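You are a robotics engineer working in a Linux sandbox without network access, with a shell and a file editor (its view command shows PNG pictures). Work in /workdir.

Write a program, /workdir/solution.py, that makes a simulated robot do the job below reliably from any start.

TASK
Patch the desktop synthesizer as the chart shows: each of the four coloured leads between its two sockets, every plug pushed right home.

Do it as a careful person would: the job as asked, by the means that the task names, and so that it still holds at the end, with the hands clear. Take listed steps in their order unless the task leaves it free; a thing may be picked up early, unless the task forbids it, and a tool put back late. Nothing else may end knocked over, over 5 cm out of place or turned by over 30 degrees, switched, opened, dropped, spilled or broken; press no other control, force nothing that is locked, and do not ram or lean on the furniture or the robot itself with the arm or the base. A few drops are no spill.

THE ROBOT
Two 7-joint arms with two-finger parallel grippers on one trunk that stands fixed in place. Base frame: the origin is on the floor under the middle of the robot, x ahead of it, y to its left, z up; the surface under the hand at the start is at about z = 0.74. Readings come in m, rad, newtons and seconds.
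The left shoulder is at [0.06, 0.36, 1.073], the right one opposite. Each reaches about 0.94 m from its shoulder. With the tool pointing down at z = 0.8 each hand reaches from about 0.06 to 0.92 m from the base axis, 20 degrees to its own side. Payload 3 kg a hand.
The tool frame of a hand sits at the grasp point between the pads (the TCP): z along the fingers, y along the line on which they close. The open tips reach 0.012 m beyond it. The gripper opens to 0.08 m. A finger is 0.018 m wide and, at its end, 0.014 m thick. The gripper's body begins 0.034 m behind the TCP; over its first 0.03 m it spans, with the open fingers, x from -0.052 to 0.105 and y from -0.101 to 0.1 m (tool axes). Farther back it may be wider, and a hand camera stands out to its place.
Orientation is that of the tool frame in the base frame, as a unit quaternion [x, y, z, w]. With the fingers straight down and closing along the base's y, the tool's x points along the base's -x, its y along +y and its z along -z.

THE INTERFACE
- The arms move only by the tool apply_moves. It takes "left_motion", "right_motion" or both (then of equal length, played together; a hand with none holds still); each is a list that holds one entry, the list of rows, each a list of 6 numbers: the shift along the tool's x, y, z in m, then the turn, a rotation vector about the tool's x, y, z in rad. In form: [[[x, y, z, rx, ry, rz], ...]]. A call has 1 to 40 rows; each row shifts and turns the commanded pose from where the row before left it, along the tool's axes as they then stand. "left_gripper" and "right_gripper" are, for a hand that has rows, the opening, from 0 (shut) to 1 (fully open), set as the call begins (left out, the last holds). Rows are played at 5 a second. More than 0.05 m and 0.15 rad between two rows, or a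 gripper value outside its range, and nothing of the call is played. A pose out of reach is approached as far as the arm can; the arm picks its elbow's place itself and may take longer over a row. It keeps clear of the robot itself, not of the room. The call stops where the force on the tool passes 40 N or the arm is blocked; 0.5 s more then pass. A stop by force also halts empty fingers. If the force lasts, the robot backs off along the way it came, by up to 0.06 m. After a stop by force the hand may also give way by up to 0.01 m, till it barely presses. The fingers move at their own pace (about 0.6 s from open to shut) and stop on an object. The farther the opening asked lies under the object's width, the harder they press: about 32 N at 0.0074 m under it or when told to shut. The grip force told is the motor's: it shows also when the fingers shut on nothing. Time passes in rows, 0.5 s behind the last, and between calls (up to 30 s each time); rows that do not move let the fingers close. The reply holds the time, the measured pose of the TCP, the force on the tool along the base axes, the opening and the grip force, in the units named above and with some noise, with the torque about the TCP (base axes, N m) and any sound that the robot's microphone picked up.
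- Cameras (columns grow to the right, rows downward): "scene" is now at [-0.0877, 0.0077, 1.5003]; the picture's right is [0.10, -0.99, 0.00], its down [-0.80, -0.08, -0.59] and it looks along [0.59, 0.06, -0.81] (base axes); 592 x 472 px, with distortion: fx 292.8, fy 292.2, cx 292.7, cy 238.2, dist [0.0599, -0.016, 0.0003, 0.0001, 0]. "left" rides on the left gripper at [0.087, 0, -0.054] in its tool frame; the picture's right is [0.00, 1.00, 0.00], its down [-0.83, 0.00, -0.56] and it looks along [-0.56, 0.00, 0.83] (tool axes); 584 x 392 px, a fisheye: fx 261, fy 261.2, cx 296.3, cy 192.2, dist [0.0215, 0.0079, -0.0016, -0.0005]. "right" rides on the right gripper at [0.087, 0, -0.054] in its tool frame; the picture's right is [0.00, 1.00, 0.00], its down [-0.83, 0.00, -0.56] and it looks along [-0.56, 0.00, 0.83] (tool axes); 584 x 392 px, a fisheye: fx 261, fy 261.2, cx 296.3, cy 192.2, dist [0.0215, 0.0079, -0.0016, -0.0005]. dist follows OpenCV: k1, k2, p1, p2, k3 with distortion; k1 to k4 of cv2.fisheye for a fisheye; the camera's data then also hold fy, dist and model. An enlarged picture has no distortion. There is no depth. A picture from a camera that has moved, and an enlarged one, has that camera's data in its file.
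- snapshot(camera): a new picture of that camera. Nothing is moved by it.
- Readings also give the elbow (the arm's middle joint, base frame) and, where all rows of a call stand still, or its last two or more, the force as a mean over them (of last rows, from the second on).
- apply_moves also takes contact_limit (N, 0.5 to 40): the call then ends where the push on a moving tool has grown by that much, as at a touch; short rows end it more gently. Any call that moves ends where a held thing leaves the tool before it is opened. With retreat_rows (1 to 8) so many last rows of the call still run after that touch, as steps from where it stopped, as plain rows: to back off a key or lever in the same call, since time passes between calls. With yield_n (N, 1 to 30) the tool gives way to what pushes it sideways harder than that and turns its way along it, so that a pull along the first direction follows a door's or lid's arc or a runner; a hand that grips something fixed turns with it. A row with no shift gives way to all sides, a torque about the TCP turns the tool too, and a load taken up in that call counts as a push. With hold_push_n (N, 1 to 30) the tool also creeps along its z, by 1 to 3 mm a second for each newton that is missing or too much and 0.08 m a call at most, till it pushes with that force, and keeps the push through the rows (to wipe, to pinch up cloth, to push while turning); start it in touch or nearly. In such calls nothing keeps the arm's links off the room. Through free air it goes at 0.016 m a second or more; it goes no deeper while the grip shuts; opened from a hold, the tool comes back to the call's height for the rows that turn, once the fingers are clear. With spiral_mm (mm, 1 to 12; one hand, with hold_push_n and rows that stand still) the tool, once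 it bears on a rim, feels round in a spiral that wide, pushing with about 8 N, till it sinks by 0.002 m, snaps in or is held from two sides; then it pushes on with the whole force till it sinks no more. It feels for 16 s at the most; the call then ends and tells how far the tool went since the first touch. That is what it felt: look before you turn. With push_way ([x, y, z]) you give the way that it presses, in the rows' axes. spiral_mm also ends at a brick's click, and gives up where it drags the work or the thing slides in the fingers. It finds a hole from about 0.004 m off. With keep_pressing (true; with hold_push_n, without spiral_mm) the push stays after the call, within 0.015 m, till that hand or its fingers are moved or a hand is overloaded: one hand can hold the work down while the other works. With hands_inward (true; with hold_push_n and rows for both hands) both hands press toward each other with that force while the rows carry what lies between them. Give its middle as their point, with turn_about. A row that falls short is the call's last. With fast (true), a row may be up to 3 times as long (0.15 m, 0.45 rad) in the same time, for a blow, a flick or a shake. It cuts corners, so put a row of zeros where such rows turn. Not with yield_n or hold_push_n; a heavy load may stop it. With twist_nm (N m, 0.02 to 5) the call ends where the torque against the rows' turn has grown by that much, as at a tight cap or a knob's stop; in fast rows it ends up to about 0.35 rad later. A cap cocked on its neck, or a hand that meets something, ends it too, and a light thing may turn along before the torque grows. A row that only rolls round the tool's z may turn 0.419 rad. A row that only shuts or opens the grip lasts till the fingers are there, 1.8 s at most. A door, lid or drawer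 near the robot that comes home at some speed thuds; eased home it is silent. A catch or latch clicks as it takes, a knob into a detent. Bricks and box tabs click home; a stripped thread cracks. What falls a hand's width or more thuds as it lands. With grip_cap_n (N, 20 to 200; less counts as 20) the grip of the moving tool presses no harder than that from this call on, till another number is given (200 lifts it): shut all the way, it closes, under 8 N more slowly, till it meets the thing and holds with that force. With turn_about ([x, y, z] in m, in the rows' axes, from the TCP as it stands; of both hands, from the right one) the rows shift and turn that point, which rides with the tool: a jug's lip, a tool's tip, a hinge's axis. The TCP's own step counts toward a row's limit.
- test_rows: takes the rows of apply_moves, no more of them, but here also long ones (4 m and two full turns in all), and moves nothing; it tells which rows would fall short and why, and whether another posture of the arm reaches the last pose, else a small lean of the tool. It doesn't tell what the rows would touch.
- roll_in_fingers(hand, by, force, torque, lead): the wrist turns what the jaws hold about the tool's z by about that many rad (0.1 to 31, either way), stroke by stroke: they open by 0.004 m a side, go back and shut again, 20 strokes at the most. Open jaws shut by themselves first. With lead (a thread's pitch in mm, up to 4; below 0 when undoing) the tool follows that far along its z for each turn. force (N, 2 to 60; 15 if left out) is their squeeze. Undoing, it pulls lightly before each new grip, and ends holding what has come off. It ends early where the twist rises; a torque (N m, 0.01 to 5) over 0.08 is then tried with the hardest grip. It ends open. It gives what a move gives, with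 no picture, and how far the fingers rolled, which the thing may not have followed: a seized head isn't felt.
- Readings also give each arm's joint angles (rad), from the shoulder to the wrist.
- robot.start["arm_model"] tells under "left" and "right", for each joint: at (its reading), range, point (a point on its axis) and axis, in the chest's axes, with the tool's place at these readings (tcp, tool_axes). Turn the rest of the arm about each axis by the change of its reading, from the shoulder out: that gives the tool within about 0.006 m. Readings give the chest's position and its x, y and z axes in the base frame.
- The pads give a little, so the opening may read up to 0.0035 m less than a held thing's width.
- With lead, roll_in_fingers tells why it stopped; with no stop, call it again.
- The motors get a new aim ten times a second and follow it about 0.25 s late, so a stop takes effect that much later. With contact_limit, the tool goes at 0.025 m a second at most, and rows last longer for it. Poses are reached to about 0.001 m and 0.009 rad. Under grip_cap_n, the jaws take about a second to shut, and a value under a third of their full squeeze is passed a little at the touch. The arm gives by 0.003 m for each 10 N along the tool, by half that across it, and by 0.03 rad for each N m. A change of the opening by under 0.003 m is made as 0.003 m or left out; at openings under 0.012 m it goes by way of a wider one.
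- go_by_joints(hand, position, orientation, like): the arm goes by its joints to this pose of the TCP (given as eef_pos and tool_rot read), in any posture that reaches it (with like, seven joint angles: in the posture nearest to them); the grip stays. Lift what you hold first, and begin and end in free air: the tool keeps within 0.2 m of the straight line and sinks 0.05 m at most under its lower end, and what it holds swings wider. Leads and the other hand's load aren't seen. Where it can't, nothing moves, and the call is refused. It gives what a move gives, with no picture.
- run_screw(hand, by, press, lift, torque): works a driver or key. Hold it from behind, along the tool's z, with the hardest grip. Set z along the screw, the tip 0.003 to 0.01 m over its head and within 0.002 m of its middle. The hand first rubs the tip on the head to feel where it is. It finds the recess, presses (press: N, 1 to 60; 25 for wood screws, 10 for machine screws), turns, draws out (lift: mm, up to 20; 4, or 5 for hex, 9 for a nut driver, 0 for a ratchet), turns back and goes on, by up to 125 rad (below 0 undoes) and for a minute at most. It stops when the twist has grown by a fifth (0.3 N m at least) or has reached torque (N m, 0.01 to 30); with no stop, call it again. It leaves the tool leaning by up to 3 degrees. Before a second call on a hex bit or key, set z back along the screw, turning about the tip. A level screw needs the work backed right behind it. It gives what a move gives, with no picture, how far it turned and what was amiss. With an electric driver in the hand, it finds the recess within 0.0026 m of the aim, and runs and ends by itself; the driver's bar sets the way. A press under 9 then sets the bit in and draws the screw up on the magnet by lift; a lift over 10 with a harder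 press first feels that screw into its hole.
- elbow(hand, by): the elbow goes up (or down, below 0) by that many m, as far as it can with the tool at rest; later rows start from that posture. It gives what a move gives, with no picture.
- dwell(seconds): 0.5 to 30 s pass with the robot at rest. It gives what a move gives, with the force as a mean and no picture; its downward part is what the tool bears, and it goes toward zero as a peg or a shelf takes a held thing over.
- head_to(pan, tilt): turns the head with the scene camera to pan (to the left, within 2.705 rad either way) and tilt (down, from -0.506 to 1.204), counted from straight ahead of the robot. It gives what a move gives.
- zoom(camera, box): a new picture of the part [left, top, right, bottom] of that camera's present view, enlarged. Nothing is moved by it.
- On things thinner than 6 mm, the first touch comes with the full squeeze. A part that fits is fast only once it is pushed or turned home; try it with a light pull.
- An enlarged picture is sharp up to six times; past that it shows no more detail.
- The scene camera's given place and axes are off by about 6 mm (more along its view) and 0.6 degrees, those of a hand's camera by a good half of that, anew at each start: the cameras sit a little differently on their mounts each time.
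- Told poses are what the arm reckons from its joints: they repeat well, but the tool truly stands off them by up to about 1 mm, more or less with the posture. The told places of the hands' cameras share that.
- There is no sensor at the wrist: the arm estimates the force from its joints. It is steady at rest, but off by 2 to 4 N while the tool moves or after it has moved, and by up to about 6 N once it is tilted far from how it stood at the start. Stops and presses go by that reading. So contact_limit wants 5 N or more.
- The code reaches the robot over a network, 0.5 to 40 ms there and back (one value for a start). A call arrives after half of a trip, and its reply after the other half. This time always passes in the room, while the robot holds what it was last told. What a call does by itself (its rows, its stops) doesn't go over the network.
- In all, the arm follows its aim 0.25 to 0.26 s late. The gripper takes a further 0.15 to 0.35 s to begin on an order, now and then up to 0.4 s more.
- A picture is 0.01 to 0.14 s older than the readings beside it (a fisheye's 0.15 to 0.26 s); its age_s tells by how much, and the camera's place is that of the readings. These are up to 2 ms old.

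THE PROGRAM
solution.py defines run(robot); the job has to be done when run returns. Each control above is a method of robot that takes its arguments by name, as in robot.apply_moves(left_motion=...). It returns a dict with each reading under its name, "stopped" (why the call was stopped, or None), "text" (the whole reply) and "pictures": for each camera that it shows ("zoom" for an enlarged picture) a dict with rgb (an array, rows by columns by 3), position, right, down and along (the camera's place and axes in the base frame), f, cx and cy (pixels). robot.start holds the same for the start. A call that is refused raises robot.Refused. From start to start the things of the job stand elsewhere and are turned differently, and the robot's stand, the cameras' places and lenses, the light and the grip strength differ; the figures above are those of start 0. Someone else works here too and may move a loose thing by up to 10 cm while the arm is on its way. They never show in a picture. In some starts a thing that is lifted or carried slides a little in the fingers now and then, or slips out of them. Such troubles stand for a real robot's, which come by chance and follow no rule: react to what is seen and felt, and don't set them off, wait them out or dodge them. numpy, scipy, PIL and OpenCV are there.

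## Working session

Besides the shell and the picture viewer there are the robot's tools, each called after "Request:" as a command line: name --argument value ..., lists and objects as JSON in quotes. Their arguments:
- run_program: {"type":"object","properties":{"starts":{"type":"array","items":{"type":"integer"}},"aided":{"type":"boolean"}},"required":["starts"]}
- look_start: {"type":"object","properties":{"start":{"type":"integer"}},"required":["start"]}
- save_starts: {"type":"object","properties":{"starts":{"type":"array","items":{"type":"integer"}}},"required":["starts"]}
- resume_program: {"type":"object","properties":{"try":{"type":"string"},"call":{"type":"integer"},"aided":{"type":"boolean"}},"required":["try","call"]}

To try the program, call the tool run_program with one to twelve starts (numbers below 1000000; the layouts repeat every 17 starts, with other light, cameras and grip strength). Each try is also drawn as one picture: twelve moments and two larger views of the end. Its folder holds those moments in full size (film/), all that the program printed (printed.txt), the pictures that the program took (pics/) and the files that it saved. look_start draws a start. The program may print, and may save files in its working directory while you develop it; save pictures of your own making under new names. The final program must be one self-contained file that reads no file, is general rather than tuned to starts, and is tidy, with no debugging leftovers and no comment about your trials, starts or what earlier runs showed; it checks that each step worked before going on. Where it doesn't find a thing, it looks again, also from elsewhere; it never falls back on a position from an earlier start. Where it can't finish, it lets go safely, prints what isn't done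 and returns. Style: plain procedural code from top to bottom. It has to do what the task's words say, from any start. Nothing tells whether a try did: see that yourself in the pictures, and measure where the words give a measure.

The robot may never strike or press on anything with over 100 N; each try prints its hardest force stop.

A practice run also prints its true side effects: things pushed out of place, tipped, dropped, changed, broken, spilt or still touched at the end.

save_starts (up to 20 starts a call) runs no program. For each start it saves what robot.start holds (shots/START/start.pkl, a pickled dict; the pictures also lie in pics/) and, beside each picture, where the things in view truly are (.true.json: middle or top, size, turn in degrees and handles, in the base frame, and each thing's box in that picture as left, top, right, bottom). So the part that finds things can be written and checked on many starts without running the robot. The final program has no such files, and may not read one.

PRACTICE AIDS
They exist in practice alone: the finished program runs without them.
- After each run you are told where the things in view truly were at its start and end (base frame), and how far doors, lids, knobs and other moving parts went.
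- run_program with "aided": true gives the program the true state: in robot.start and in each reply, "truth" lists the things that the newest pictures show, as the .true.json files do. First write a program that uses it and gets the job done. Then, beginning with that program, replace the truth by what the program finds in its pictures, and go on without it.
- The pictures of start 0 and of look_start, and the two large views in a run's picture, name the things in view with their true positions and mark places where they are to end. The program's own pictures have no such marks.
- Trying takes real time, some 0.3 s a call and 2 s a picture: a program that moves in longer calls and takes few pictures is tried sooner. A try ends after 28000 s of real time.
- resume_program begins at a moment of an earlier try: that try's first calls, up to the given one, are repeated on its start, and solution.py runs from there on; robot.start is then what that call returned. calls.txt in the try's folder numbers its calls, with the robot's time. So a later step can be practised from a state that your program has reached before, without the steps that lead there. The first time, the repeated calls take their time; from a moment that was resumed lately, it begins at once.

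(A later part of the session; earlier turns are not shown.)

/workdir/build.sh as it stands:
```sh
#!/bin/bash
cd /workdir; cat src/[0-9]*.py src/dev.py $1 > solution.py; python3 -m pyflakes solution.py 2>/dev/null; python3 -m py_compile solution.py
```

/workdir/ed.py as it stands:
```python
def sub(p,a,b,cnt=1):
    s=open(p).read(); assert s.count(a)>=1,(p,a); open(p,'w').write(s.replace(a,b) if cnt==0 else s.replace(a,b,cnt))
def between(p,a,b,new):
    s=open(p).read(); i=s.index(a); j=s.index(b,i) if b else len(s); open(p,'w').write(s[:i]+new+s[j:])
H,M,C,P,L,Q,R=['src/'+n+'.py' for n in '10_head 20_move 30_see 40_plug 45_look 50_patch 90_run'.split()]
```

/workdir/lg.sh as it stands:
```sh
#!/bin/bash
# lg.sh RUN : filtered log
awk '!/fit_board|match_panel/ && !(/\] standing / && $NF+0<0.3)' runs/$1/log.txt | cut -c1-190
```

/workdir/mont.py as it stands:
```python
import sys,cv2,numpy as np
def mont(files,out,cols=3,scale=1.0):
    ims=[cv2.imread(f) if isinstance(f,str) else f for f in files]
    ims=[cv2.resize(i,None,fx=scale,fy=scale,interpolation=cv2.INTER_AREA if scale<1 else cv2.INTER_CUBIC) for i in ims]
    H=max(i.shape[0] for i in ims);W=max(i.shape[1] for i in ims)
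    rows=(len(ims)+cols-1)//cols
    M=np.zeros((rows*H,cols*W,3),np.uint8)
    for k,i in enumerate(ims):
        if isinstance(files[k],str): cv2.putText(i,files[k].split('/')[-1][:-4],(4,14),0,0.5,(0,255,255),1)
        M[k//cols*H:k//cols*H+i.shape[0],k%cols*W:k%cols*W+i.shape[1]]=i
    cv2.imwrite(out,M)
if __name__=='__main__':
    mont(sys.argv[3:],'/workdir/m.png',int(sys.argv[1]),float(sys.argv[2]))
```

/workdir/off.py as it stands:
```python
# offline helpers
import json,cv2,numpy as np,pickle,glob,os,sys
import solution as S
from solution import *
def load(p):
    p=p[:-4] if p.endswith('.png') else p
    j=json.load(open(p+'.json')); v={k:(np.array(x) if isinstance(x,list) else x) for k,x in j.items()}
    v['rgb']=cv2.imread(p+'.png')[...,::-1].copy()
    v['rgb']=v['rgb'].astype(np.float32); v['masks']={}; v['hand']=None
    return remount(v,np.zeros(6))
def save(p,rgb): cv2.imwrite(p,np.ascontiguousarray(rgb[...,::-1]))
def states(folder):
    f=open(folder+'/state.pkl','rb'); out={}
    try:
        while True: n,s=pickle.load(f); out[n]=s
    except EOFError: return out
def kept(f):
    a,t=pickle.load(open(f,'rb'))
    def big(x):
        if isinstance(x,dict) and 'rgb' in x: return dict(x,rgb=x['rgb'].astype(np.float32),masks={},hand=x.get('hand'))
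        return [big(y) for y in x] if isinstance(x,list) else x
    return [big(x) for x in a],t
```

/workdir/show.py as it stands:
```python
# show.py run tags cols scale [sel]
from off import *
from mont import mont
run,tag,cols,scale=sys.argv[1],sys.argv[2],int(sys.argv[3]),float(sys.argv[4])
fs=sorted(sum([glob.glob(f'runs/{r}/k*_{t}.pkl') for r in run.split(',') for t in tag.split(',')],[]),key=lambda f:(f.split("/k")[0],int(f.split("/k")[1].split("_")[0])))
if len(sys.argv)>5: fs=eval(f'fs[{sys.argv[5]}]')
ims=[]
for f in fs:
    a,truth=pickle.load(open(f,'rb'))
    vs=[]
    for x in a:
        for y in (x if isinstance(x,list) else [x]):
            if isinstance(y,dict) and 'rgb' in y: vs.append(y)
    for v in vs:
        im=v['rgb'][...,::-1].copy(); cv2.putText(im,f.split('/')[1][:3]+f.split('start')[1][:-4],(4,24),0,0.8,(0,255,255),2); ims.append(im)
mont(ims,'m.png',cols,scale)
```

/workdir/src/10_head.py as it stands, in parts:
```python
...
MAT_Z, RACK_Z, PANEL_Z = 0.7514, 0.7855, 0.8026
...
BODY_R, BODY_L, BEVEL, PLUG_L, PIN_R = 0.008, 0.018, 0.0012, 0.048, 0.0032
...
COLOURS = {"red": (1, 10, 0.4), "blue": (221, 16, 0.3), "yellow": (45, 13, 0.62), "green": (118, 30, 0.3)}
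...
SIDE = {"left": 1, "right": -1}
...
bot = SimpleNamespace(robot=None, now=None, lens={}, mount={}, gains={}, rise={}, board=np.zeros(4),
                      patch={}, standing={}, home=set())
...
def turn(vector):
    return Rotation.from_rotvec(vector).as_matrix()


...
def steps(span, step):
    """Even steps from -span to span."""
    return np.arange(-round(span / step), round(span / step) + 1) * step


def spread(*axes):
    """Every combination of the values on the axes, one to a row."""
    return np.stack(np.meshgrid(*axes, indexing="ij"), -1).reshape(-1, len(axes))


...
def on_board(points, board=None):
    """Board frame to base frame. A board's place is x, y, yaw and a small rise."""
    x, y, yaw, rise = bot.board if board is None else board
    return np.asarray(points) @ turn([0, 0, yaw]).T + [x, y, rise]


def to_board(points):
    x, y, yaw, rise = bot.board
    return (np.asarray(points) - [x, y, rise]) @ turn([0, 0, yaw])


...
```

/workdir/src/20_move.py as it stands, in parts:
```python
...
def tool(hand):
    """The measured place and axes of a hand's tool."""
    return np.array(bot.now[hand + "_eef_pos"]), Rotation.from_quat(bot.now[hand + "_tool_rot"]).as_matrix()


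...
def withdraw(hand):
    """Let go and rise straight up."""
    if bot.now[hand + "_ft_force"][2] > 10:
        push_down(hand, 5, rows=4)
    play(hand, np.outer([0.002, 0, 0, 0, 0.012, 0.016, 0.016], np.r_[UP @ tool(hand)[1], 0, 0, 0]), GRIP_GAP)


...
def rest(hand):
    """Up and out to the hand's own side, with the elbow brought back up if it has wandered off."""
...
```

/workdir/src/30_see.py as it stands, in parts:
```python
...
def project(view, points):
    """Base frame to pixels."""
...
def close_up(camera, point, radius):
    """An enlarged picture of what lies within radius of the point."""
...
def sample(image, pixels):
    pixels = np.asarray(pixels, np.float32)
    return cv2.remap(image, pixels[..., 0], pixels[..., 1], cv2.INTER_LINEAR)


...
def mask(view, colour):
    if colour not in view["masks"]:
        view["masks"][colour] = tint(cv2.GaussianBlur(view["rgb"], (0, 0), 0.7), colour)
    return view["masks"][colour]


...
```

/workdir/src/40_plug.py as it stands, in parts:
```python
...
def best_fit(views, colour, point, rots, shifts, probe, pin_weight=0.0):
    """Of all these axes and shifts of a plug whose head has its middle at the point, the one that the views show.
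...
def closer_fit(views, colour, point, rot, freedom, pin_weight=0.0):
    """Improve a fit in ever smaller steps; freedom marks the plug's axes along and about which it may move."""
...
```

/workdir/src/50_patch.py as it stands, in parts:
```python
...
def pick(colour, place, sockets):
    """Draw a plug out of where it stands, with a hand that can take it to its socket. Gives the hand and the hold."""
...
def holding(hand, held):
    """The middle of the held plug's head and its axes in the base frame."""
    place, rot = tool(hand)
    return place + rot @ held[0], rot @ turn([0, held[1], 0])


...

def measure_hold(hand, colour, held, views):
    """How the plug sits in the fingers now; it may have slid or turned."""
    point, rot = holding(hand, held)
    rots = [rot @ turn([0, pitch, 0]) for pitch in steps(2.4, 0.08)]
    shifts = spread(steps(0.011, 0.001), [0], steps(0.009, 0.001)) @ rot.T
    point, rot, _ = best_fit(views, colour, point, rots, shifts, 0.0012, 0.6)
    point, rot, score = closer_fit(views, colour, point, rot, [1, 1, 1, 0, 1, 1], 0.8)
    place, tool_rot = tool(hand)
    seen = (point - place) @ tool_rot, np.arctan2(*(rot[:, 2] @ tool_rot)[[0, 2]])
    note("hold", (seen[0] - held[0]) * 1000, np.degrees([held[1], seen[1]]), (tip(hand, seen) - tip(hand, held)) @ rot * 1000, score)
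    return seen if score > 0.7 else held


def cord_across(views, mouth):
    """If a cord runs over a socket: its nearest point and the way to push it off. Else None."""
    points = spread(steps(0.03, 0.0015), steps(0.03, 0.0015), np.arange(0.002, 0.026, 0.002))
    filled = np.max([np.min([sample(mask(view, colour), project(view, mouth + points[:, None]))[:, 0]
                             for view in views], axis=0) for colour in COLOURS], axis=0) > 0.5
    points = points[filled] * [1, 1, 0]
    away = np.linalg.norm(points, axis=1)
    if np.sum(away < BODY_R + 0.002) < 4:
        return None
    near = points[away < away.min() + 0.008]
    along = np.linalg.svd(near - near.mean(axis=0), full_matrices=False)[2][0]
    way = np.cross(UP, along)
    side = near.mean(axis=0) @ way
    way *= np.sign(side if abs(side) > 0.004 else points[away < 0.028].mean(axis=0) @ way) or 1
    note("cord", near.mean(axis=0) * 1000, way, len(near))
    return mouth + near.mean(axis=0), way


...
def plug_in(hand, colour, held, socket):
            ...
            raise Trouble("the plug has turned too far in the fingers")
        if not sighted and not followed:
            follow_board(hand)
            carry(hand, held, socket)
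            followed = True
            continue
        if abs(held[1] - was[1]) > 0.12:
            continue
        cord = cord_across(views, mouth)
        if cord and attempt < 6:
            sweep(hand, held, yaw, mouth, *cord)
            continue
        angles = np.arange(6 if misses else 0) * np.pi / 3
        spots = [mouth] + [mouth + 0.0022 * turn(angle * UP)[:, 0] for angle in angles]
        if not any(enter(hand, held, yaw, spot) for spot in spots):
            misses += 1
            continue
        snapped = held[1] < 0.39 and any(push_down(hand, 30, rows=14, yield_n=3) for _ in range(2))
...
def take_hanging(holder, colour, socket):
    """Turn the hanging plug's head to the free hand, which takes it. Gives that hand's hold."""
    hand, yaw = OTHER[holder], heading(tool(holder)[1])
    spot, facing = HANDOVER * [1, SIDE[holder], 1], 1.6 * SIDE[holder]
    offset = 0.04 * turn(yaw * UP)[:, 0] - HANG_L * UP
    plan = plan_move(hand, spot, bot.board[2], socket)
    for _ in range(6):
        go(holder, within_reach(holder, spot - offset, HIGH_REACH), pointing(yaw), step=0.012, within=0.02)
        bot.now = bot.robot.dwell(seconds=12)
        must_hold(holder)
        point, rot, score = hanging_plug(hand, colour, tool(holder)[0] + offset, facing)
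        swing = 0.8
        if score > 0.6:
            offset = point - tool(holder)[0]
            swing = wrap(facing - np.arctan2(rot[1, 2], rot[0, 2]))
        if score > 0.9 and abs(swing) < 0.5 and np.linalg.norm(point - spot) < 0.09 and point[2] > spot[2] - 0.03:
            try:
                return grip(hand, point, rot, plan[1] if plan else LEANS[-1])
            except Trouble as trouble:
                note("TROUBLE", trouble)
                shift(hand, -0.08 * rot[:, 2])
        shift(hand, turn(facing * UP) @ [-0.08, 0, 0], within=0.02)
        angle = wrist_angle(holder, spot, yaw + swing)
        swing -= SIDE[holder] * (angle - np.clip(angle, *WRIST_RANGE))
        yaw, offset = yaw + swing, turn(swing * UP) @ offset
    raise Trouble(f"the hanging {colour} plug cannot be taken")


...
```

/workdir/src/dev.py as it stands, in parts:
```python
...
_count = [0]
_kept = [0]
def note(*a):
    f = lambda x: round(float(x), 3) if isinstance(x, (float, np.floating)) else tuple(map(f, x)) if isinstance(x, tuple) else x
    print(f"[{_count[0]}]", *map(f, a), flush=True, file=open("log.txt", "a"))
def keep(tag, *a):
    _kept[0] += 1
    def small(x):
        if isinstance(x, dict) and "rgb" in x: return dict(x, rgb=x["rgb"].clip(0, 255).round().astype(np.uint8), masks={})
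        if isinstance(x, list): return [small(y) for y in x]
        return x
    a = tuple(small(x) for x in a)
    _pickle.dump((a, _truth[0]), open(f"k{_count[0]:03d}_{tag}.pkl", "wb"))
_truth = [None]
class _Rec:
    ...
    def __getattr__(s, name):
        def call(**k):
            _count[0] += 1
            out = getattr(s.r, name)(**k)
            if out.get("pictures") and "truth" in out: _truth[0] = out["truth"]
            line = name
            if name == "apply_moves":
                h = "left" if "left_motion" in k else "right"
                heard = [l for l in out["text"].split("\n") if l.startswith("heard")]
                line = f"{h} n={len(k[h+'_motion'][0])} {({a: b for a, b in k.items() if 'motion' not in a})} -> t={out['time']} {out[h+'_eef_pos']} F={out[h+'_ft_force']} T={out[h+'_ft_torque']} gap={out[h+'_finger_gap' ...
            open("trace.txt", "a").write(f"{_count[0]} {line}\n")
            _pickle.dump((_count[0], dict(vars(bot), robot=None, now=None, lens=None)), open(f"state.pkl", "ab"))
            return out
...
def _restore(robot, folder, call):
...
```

View /workdir/m.png

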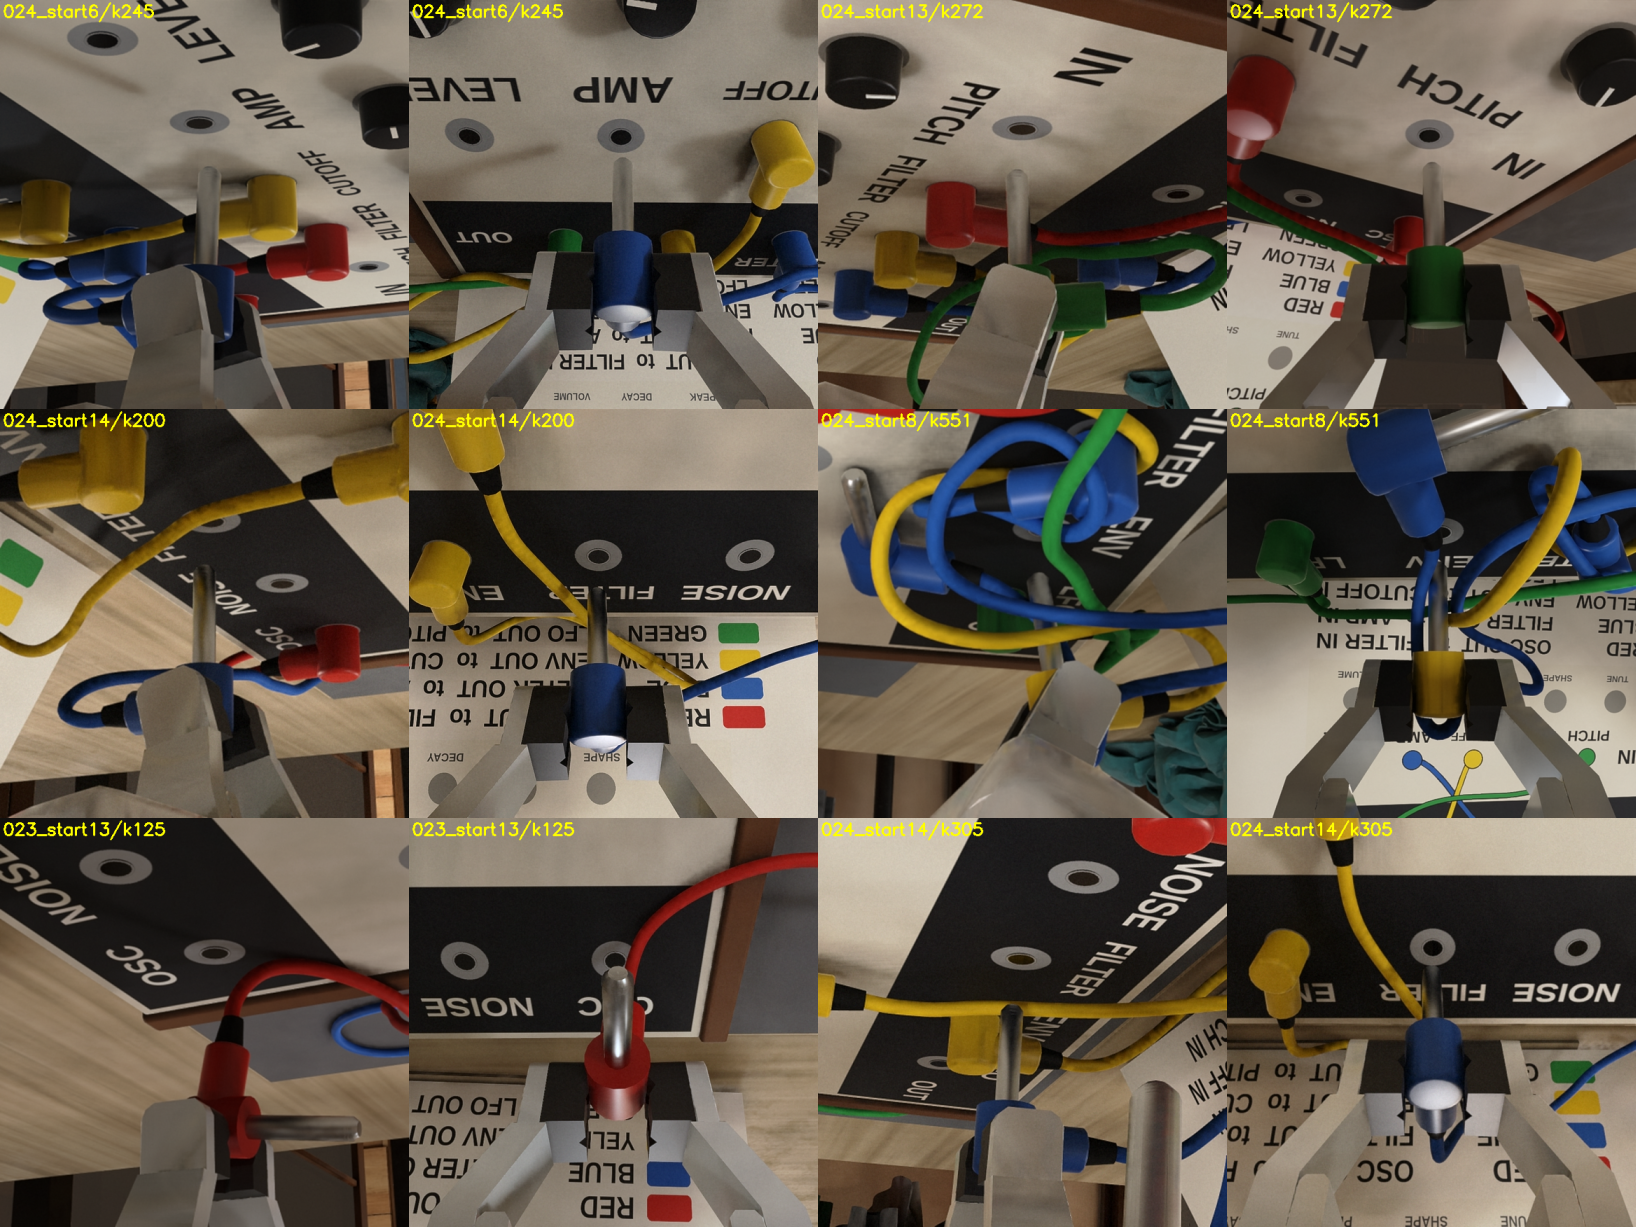

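```bash
cd /workdir && cat > t2.py <<'E'
from off import *
import sys
S.note=lambda *a:None
fs=sorted(glob.glob('runs/02[2-4]*/k*_side.pkl'),key=lambda f:(f.split("/k")[0],int(f.split("/k")[1].split("_")[0])))
from multiprocessing import Pool
def one(f):
    a,t=kept(f); side,own,held,(place,trot)=a[:4]
    point,rot=place+trot@held[0], trot@turn([0,held[1],0])
    # colour: strongest mask near the head in own view
    colour=max(COLOURS,key=lambda c: sample(mask(own,c),project(own,point+spread(*[steps(0.006,0.003)]*3)[:,None])).mean())
    out=[]
    for span in (0.6,2.4):
        rots=[rot@turn([0,p,0]) for p in steps(span,0.08)]
        shifts=spread(steps(0.011,0.001),[0],steps(0.009,0.001))@rot.T
        p,r,s0=best_fit([own,side],colour,point,rots,shifts,0.0012,0.6)
        p,r,s=closer_fit([own,side],colour,p,r,[1,1,1,0,1,1],0.8)
        seen=(p-place)@trot, np.arctan2(*(r[:,2]@trot)[[0,2]])
        out.append(f"{np.round((seen[0]-held[0])*1000,1)} {np.degrees(seen[1]-held[1]):6.1f} s0={s0:.2f} s={s:.2f}")
    return f"{f[5:-9]:20s} {colour:6s} "+(out[0] if out[0]==out[1] else out[0]+'   FAR '+out[1])
with Pool(2) as p:
    for l in p.imap(one,fs): print(l,flush=True)
E
OMP_NUM_THREADS=1 python3 t2.py > t2.out; wc -l t2.out; awk '{s=0; for(i=1;i<=NF;i++) if($i ~ /^s=/ && !s) s=substr($i,3)+0} /FAR/ || s<1.0' t2.out
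```

```text
118 t2.out
023_start13/k125     red    [5.4 1.9 3.4]    1.6 s0=0.63 s=0.80   FAR [2.8 1.6 1.6]   97.2 s0=0.80 s=1.44
023_start13/k133     red    [ 8.1 -1.2 -4. ]  -19.8 s0=0.78 s=0.79   FAR [ 6.  -0.4 -5.7]   75.3 s0=1.11 s=1.34
023_start13/k141     red    [ 0.5  0.2 -0.3]   -1.0 s0=0.78 s=0.80   FAR [-2.8  1.  -1.6]   95.3 s0=0.96 s=1.44
023_start13/k152     red    [ 0.5 -1.  -0. ]   -0.0 s0=0.86 s=0.84   FAR [-2.3 -0.4 -1.6]   95.3 s0=1.16 s=1.43
023_start13/k163     red    [ 0.2 -1.3 -0.3]    0.0 s0=0.83 s=0.84   FAR [-2.8 -0.5 -2.1]   95.3 s0=1.20 s=1.42
023_start13/k174     red    [ 0.2 -0.5  0.2]   -0.0 s0=0.81 s=0.81   FAR [-2.8  0.4 -1.8]   95.3 s0=1.12 s=1.42
023_start13/k185     red    [-0.2  0.3  0.3]   -0.0 s0=0.75 s=0.84   FAR [-3.1  0.9 -1.4]   95.3 s0=0.90 s=1.42
023_start13/k323     yellow [-0.3  0.2  0.7]    3.6 s0=0.88 s=0.93
023_start13/k352     blue   [-0.3  1.5 -0.5]   -0.0 s0=0.73 s=0.87
023_start13/k379     green  [ 0.8  1.  -0. ]    0.0 s0=0.84 s=0.97
023_start3/k498      blue   [3.5 0.  3.2]    0.6 s0=0.58 s=0.57   FAR [ 0.6 -0.8  8.4]  -66.2 s0=0.68 s=0.76
023_start3/k512      blue   [3.7 0.3 6.3]    0.0 s0=0.68 s=0.70   FAR [ 0.6  0.3 10.1]  -68.8 s0=0.83 s=0.97
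023_start3/k526      blue   [4.  0.2 6.2]    1.0 s0=0.68 s=0.68   FAR [1.4 0.3 9.5]  -69.8 s0=0.85 s=0.97
023_start3/k540      blue   [ 3.7 -0.   6. ]    2.0 s0=0.72 s=0.70   FAR [1.2 0.2 9.8]  -72.3 s0=0.84 s=1.01
023_start3/k555      blue   [4.  0.2 5.8]    4.6 s0=0.72 s=0.70   FAR [ 1.  -0.2  9.6]  -68.8 s0=0.85 s=0.96
023_start3/k998      blue   [ 0.4 -1.5  6.4]  -46.7 s0=0.63 s=0.97   FAR [ 0.1 -1.5  6.7]  -47.0 s0=0.81 s=0.97
023_start3/k1006     blue   [-0.1  1.2 -0.5]   -3.0 s0=0.74 s=0.75
023_start3/k1021     blue   [-0.6 -0.7 -1.5]   -7.6 s0=0.72 s=0.69
023_start3/k1035     blue   [-0.3 -0.6 -2.4]   -2.6 s0=0.74 s=0.68
023_start3/k1051     blue   [ 1.7  0.  -1.9]   -4.6 s0=0.72 s=0.65
024_start13/k216     yellow [0.2 0.7 0.2]    1.0 s0=0.85 s=0.97
024_start13/k244     blue   [-0.5  1.5 -0.5]    1.0 s0=0.71 s=0.98
024_start13/k272     green  [-8.9 -0.3  7.9]   36.7 s0=0.95 s=0.89
024_start13/k487     green  [-6.6  1.5  1.7]   43.7 s0=0.73 s=1.14   FAR [-6.6  1.5  1.7]   43.8 s0=0.87 s=1.15
024_start14/k200     blue   [-9.6 -0.2  8.7]   32.1 s0=0.92 s=0.95   FAR [-13.7  -0.3  11.6]   41.2 s0=0.93 s=1.01
024_start14/k478     green  [ 0.5  0.6 -0.3]    2.6 s0=0.82 s=0.96
024_start6/k216      yellow [ 0.3 -0.2  0.2]    3.6 s0=0.92 s=0.98
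024_start6/k245      blue   [ 1.2 -1.3 -0.1]    2.6 s0=0.74 s=1.06   FAR [-1.9  0.2  3.8]  -81.5 s0=0.77 s=0.74
024_start6/k314      green  [1.  0.  0.5]    3.6 s0=0.93 s=0.99
024_start6/k367      green  [-11.4  -1.7  -7.3]   20.5 s0=0.45 s=0.56   FAR [15.  -0.   7.6]  127.8 s0=0.63 s=0.75
024_start8/k361      blue   [-0.5  0.5 -0.1]    1.6 s0=0.88 s=0.97
024_start8/k1621     blue   [ 2.4 -0.5 -1.3]   38.7 s0=0.92 s=0.97
```

```bash
cd /workdir && cat > t2.py <<'E'
from off import *
import sys
S.note=lambda *a:None
fs=sorted(glob.glob('runs/02[2-4]*/k*_side.pkl'),key=lambda f:(f.split("/k")[0],int(f.split("/k")[1].split("_")[0])))
from multiprocessing import Pool
def one(f):
    a,t=kept(f); side,own,held,(place,trot)=a[:4]
    point,rot=place+trot@held[0], trot@turn([0,held[1],0])
    colour=max(COLOURS,key=lambda c: sample(mask(own,c),project(own,point+spread(*[steps(0.006,0.003)]*3)[:,None])).mean())
    out=[];sc=[]
    for span,sh in ((0.08,0.002),(0.32,0.005),(2.4,0.009)):
        rots=[rot@turn([0,p,0]) for p in steps(span,0.08)]
        shifts=spread(steps(sh,0.001),[0],steps(sh,0.001))@rot.T
        p,r,s0=best_fit([own,side],colour,point,rots,shifts,0.0012,0.8)
        p,r,s=closer_fit([own,side],colour,p,r,[1,1,1,0,1,1],0.8)
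        seen=(p-place)@trot, np.arctan2(*(r[:,2]@trot)[[0,2]])
        out.append(f"{np.round((seen[0]-held[0])*1000,1)} {np.degrees(seen[1]-held[1]):6.1f} s={s:.2f}"); sc.append(np.r_[seen[0]*1000,np.degrees(seen[1])/2])
    same=np.ptp(sc,axis=0).max()<1
    return f"{f[5:-9]:18s} {colour:6s} "+(out[0] if same else '  | '.join(out))
with Pool(2) as p:
    for l in p.imap(one,fs): print(l,flush=True)
E
OMP_NUM_THREADS=1 python3 t2.py > t2.out; wc -l t2.out; awk '{s=0; for(i=1;i<=NF;i++) if($i ~ /^s=/ && !s) s=substr($i,3)+0} /\|/ || s<0.95' t2.out
```

```text
118 t2.out
023_start13/k125   red    [5.6 1.9 3. ]    2.6 s=0.79  | [5.4 1.9 3.4]    1.6 s=0.80  | [2.8 1.6 1.6]   97.2 s=1.44
023_start13/k133   red    [ 4.8 -0.4  2.5]   -8.6 s=0.70  | [ 7.9 -0.3 -3.7]  -19.2 s=0.77  | [ 6.  -0.4 -5.7]   75.3 s=1.34
023_start13/k141   red    [ 0.5  0.2 -0.3]   -1.0 s=0.80  | [ 0.5  0.2 -0.3]   -1.0 s=0.80  | [-2.8  1.  -1.6]   95.3 s=1.44
023_start13/k152   red    [ 0.5 -1.  -0. ]   -0.0 s=0.84  | [ 0.5 -1.  -0. ]   -0.0 s=0.84  | [-2.3 -0.4 -1.6]   95.3 s=1.43
023_start13/k163   red    [ 0.2 -1.3 -0.3]    0.0 s=0.84  | [ 0.2 -1.3 -0.3]    0.0 s=0.84  | [-2.8 -0.5 -2.1]   95.3 s=1.42
023_start13/k174   red    [ 0.2 -0.5  0.2]   -0.0 s=0.81  | [ 0.2 -0.5  0.2]   -0.0 s=0.81  | [-2.8  0.4 -1.8]   95.3 s=1.42
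023_start13/k185   red    [-0.2  0.3  0.3]   -0.0 s=0.84  | [-0.2  0.3  0.3]   -0.0 s=0.84  | [-3.1  0.9 -1.4]   95.3 s=1.42
023_start13/k323   yellow [-0.3  0.2  0.7]    3.6 s=0.93
023_start13/k352   blue   [-0.3  1.5 -0.5]   -0.0 s=0.87
023_start3/k498    blue   [ 2.4 -0.3  1.2]    2.6 s=0.51  | [ 3.1 -0.4  3.9]    1.0 s=0.56  | [ 0.6 -0.8  8.4]  -66.2 s=0.76
023_start3/k512    blue   [3.7 0.3 6.3]    0.6 s=0.68  | [3.6 0.4 6.4]   -0.6 s=0.69  | [ 0.6  0.3 10.1]  -68.8 s=0.97
023_start3/k526    blue   [3.9 0.3 6.6]    0.6 s=0.67  | [4.  0.2 6.2]    1.4 s=0.68  | [1.4 0.3 9.5]  -69.8 s=0.97
023_start3/k540    blue   [3.9 0.2 6.3]    1.6 s=0.71  | [ 3.7 -0.   6. ]    2.0 s=0.70  | [0.7 0.2 9.6]  -71.8 s=0.99
023_start3/k555    blue   [-1.3  0.3  2.5]   -2.0 s=0.55  | [3.8 0.2 5.8]    4.6 s=0.70  | [ 1.  -0.2  9.6]  -68.8 s=0.96
023_start3/k998    blue   [-1.1 -0.   3.7]  -12.6 s=0.54  | [-1.8  0.2  5. ]  -17.3 s=0.52  | [ 0.1 -1.5  6.7]  -47.0 s=0.97
023_start3/k1006   blue   [-0.1  1.2 -0.5]   -3.0 s=0.75
023_start3/k1021   blue   [-0.6 -0.7 -1.4]   -7.6 s=0.68  | [-0.6 -0.7 -1.5]   -7.6 s=0.69  | [-2.  -0.1 -1.5] -116.2 s=0.66
023_start3/k1035   blue   [-0.3 -0.6 -2.4]   -2.6 s=0.68  | [-0.3 -0.6 -2.4]   -2.6 s=0.68  | [-5.7 -1.4  0.9]  -54.4 s=0.74
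023_start3/k1051   blue   [ 1.7  0.  -1.9]   -4.6 s=0.65
024_start13/k384   green  [ 0.6  0.4 -0.9]    3.0 s=0.88  | [ 1.7  0.6 -1.4]   11.2 s=1.09  | [ 1.7  0.6 -1.4]   11.2 s=1.09
024_start13/k487   green  [ 5.3  1.6 -4.1]   10.6 s=0.71  | [ 0.3  1.4 -3. ]   18.8 s=0.78  | [-6.6  1.5  1.7]   43.8 s=1.15
024_start14/k200   blue   [-0.7 -0.1  0.6]    1.6 s=0.93
024_start6/k245    blue   [ 1.2 -1.3 -0.1]    2.6 s=1.06  | [ 1.2 -1.3 -0.1]    2.6 s=1.06  | [-1.9  0.2  3.8]  -81.5 s=0.74
024_start6/k367    green  [-0.9 -2.1 -0.6]    0.6 s=0.54  | [-0.9 -2.  -1. ]   26.4 s=0.51  | [15.  -0.   7.6]  127.8 s=0.75
024_start8/k538    yellow [ 0.8  0.7 -1.3]   16.6 s=1.02  | [ 1.7  0.5 -1.8]   26.4 s=1.26  | [ 1.9  0.8 -1.4]   26.5 s=1.24
024_start8/k1621   blue   [ 5.8 -0.3 -1.6]   -9.0 s=0.85  | [ 5.9 -0.4 -2.1]   14.4 s=0.79  | [ 2.4 -0.5 -1.3]   38.7 s=0.97
```

```bash
cd /workdir && cp -r src src_v3 && cat > e.py <<'E'
from ed import *
between(P.replace('40_plug','50_patch'),'def measure_hold','def cord_across','''def measure_hold(hand, colour, held, views):
    """How the plug sits in the fingers now; it may have slid or turned, though seldom by much."""
    point, rot = holding(hand, held)
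    place, tool_rot = tool(hand)
    least, seen = 0.7, held
    for swing, slide in ((0.32, 0.005), (2.4, 0.009)):
        rots = [rot @ turn([0, pitch, 0]) for pitch in steps(swing, 0.08)]
        shifts = spread(steps(slide, 0.001), [0], steps(slide, 0.001)) @ rot.T
        rough = best_fit(views, colour, point, rots, shifts, 0.0012, 0.8)[:2]
        head, axes, score = closer_fit(views, colour, *rough, [1, 1, 1, 0, 1, 1], 0.8)
        note("fit", (head - point) @ rot * 1000, np.degrees(np.arctan2(*(axes[:, 2] @ rot)[[0, 2]])), score)
        if score > least:
            seen = (head - place) @ tool_rot, np.arctan2(*(axes[:, 2] @ tool_rot)[[0, 2]])
        if score > 1.0:
            break
        least = max(score + 0.15, 0.75)
    return seen


''')
sub(Q,'def cord_across(views, mouth):\n    """If a cord runs over a socket:','def cord_across(views, mouth, margin):\n    """If a cord runs within a margin of a socket\'s middle:')
sub(Q,'if np.sum(away < BODY_R + 0.002) < 4:','if np.sum(away < margin) < 4:')
sub(Q,'cord = cord_across(views, mouth)\n','cord = cord_across(views, mouth, BODY_R + 0.002 - 0.0015 * min(attempt, 3))\n')
sub(Q,'if score > 0.9 and abs(swing)','if score > 0.7 and abs(swing)')
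sub('src/dev.py','''            _count[0] += 1
''','''            _count[0] += 1
            if _count[0] > _cap[0]: raise SystemError("call cap")
''')
sub('src/dev.py','_kept = [0]\n','_kept = [0]\n_cap = [800]\n')
E
python3 e.py && cat > x.py <<'E'

def _run(robot):
    _restore(robot, "024_start6", 168)
    for colour, lift in (("red", 0.0), ("yellow", 0.0), ("blue", 0.0), ("green", 0.0)):
        socket = bot.patch[colour][1]
        source = max(set(bot.standing[colour]) - bot.home)
        hand, held = pick(colour, source, dict.fromkeys(SIDE, socket))
        withdraw(hand)
        rest(hand)
        keep("top", close_up("scene", on_board([0, 0, PANEL_Z]), 0.45))
        note("lies", [(to_board(t["centre"]), t["tilt"]) for t in _truth[0] or [] if t["name"] == colour + " angled plug"])
E
./build.sh x.py; sed -n 160,176p runs/024_start6/trace.txt | cut -c1-170; sed -n 160,176p runs/024_start6/calls.txt | cut -c1-150
```

```text
160 zoom
161 right n=1 {'contact_limit': 10} -> t=240.3 [0.7821, -0.162, 0.8559] F=[0.3, 0.3, 2.4] T=[-0.03, -0.01, 0.04] gap=0.0146 q=[0.504, 0.918, -0.34, 1.271, 0.312, 1.007, 0
162 right n=8 {'contact_limit': 7} -> t=242.4 [0.782, -0.162, 0.8416] F=[-1.7, 0.4, 2.1] T=[-0.05, -0.3, 0.12] gap=0.0146 q=[0.496, 0.939, -0.328, 1.272, 0.323, 0.981, 0.
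163 right n=14 {'hold_push_n': 30, 'push_way': [1.1999844002027975e-05, -0.003999948000675991, 0.9999920001039986], 'yield_n': 3} -> t=245.8 [0.7824, -0.1624, 0.8207] F=[
164 right n=4 {'hold_push_n': 5, 'push_way': [-1.1999844002027975e-05, 0.003999948000675991, 0.9999920001039986]} -> t=247.1 [0.7822, -0.1624, 0.8207] F=[6.6, 3.8, 4.9] T
165 right n=7 {'right_gripper': 0.42500000000000004} -> t=249.0 [0.7788, -0.1639, 0.8627] F=[-0.1, -0.8, 0.5] T=[-0.08, 0.1, 0.13] gap=0.0343 q=[0.494, 0.897, -0.325, 1.2
166 dwell
167 zoom
168 right n=13 {} -> t=253.4 [0.6195, -0.4795, 1.031] F=[-1.4, -1.4, 0.9] T=[0.02, -0.13, 0.02] gap=0.0343 q=[0.346, 0.136, -0.574, 2.028, 0.089, 1.007, -0.274]  
169 go_by_joints
170 left n=20 {'left_gripper': 0.75} -> t=259.6 [0.6141, 0.1592, 0.8605] F=[-0.8, -1.1, 0.8] T=[0.12, -0.25, -0.02] gap=0.0604 q=[0.595, 0.44, -0.248, 2.073, 0.18, 0.646,
171 dwell
172 zoom
173 left n=10 {'left_gripper': 0.75} -> t=263.2 [0.6139, 0.1583, 0.8613] F=[-0.1, -0.2, -0.1] T=[0.04, -0.05, -0.09] gap=0.0604 q=[0.435, 0.428, -0.086, 2.073, 0.058, 0.6
174 dwell
175 zoom
176 left n=5 {'left_gripper': 0.42500000000000004} -> t=266.3 [0.6146, 0.1561, 0.8323] F=[-1.1, -0.3, 0.0] T=[0.18, -0.08, -0.12] gap=0.0344 q=[0.483, 0.492, -0.129, 2.06
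160 238.7 s zoom
161 240.3 s apply_moves
162 242.4 s apply_moves
163 245.8 s apply_moves
164 247.1 s apply_moves
165 249.0 s apply_moves
166 250.1 s dwell
167 250.1 s zoom
168 253.4 s apply_moves
169 255.1 s go_by_joints
170 259.6 s apply_moves
171 260.7 s dwell
172 260.7 s zoom
173 263.2 s apply_moves
174 264.3 s dwell
175 264.4 s zoom
176 266.3 s apply_moves
```

Request:
resume_program --try "024_start6" --call 169 --aided true

```text
start 6: the program ran to its end; ended at 344 s after 63 calls; force stops 0; side effects: none; picture: runs/025_start6/film.png
truly, at the start (base frame, m): red angled lead middle [0.737, 0.183, 0.766]; red angled plug middle [0.625, 0.207, 0.779], turned -90.0 degrees; red angled plug middle [0.626, 0.159, 0.779], turned -90.0 degrees; blue angled lead middle [0.736, 0.279, 0.766]; blue angled plug middle [0.625, 0.303, 0.779], turned -90.0 degrees; blue angled plug middle [0.625, 0.255, 0.779], turned -90.0 degrees; yellow angled lead middle [0.738, -0.315, 0.766]; yellow angled plug middle [0.627, -0.291, 0.779], turned -90.0 degrees; yellow angled plug middle [0.627, -0.339, 0.779], turned -90.0 degrees; green angled lead middle [0.738, -0.411, 0.766]; green angled plug middle [0.627, -0.387, 0.779], turned -90.0 degrees; green angled plug middle [0.627, -0.435, 0.779], turned -90.0 degrees; desktop synthesizer middle [0.725, -0.066, 0.782], turned -90.0 degrees; patching board middle [0.715, -0.066, 0.762], turned -90.0 degrees
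truly, at the end (base frame, m): red angled lead middle [0.777, 0.143, 0.782]; red angled plug middle [0.794, 0.059, 0.797], turned -85.0 degrees; red angled plug middle [0.641, 0.171, 0.791], turned -81.0 degrees; blue angled lead middle [0.786, 0.099, 0.789]; blue angled plug middle [0.794, -0.051, 0.797], turned -86.0 degrees; blue angled plug middle [0.669, 0.242, 0.771], turned 41.0 degrees; yellow angled lead middle [0.776, -0.216, 0.783]; yellow angled plug middle [0.639, -0.296, 0.792], turned 66.0 degrees; yellow angled plug middle [0.794, -0.108, 0.797], turned -94.0 degrees; green angled lead middle [0.765, -0.276, 0.787]; green angled plug middle [0.617, -0.373, 0.792], turned 58.0 degrees; green angled plug middle [0.794, -0.161, 0.797], turned -88.0 degrees; order slip middle [0.82, 0.73, 0.88], its own corners [[0.715, 0.804, 0.88], [0.715, 0.656, 0.88], [0.925, 0.656, 0.88], [0.925, 0.804, 0.88]], 99% lying open
```

```bash
cd /workdir && ./lg.sh 025_start6; python3 show.py 025_start6 top 2 1.3
```

```text
[7] standing red [ 0.498 -2.497 -1.5  ] -0.105 0.965
[7] plan red FILTER IN left (0.0, 0.0, -0.105)
[17] lies [(array([0.07 , 0.125, 0.797]), 0), (array([-0.083,  0.237,  0.792]), 80)]
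[23] standing yellow [ 1.371  1.005 -0.5  ] 0.401 0.954
[23] plan yellow CUTOFF IN right (0.0, 0.0, 0.401)
[31] lies [(array([-0.086, -0.23 ,  0.792]), 90), (array([ 0.07 , -0.042,  0.797]), 0)]
[37] standing blue [ 0.896 -2.871 -1.75 ] -0.733 0.878
[37] plan blue AMP IN left (0.175, 0.175, -0.733)
[47] lies [(array([0.07 , 0.015, 0.797]), 0), (array([-0.055,  0.308,  0.771]), 137)]
[53] standing green [ 0.839  1.03  -0.5  ] 0.559 0.962
[53] plan green PITCH IN right (0.0, 0.0, 0.559)
[63] lies [(array([-0.108, -0.307,  0.792]), 91), (array([ 0.07 , -0.095,  0.797]), 0)]
[63] real time 82.946
```

View /workdir/m.png

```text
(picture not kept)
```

```bash
cd /workdir && head -3 runs/025_start6/calls.txt; tail -4 runs/025_start6/calls.txt; cat ik.py | head -60; ls runs/025_start6/film
```

```text
1 2.7 s apply_moves
2 4.5 s apply_moves
3 5.5 s head_to
229 340.5 s apply_moves
230 342.4 s apply_moves
231 343.5 s dwell
232 343.5 s zoom
import pickle,numpy as np
from solution import turn,turn_vector,pointing,UP,DOWN,SIDE,unit
M=pickle.load(open('/workdir/shots/0/start.pkl','rb'))['arm_model']
def fk(h,q):
    m=M[h]; R=np.eye(3); t=np.zeros(3); P=[];A=[]
    for p,a,d in zip(np.array(m['point']),np.array(m['axis']),q-np.array(m['at'])):
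        P.append(R@p+t);A.append(R@a); r=turn(a*d); t=t+R@(p-r@p); R=R@r
    ax=np.array(m['tool_axes']).T
    return R@np.array(m['tcp'])+t+[0,0,1.073],R@ax,np.array(P)+[0,0,1.073],np.array(A)
def follow(h,q,p1,R1,n=60):
    p0,R0,_,_=fk(h,q); w=turn_vector(R0.T@R1); Q=[]
    for s in np.linspace(0,1,n):
        for _ in range(3):
            p,R,P,A=fk(h,q); J=np.vstack([np.cross(A,p-P).T,A.T])
            e=np.r_[p0+(p1-p0)*s-p,turn_vector(R0@turn(w*s)@R.T)]
            q=q+J.T@np.linalg.solve(J@J.T+1e-4*np.eye(6),e)
        Q.append(q)
    Q=np.array(Q); r=np.array(M[h]['range'])
    return q,min((Q-r[:,0]).min(),(r[:,1]-Q).min()),P[:,2].min(),P[3]
if __name__=='__main__':
  np.set_printoptions(precision=2,suppress=True,linewidth=200)
  for h in SIDE:
    s=SIDE[h]
    for spot in ([0.56,-0.04*s,0.95],):
      for hd in (-0.5,-0.9,-1.3,-1.7,0.4,0.9):
        for lean in (0.95,1.5,2.0):
            q=np.array(M[h]['at']); q=follow(h,q,np.array([0.6,0.25*s,1.0]),DOWN)[0]
            R=pointing(hd*s,lean); p=np.array(spot)
            q,m0,_,_=follow(h,q,p-0.1*R[:,2]*[1,1,0]+0.05*UP,pointing(hd*s,0.45))
            q,m,z,el=follow(h,q,p,R)
            print(h,hd,lean,q,round(min(m,m0),2),round(z,2),el)
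00_0s.png
01_21s.png
02_46s.png
03_69s.png
04_88s.png
05_105s.png
06_136s.png
07_169s.png
08_198s.png
09_236s.png
10_295s.png
11_344s.png
```

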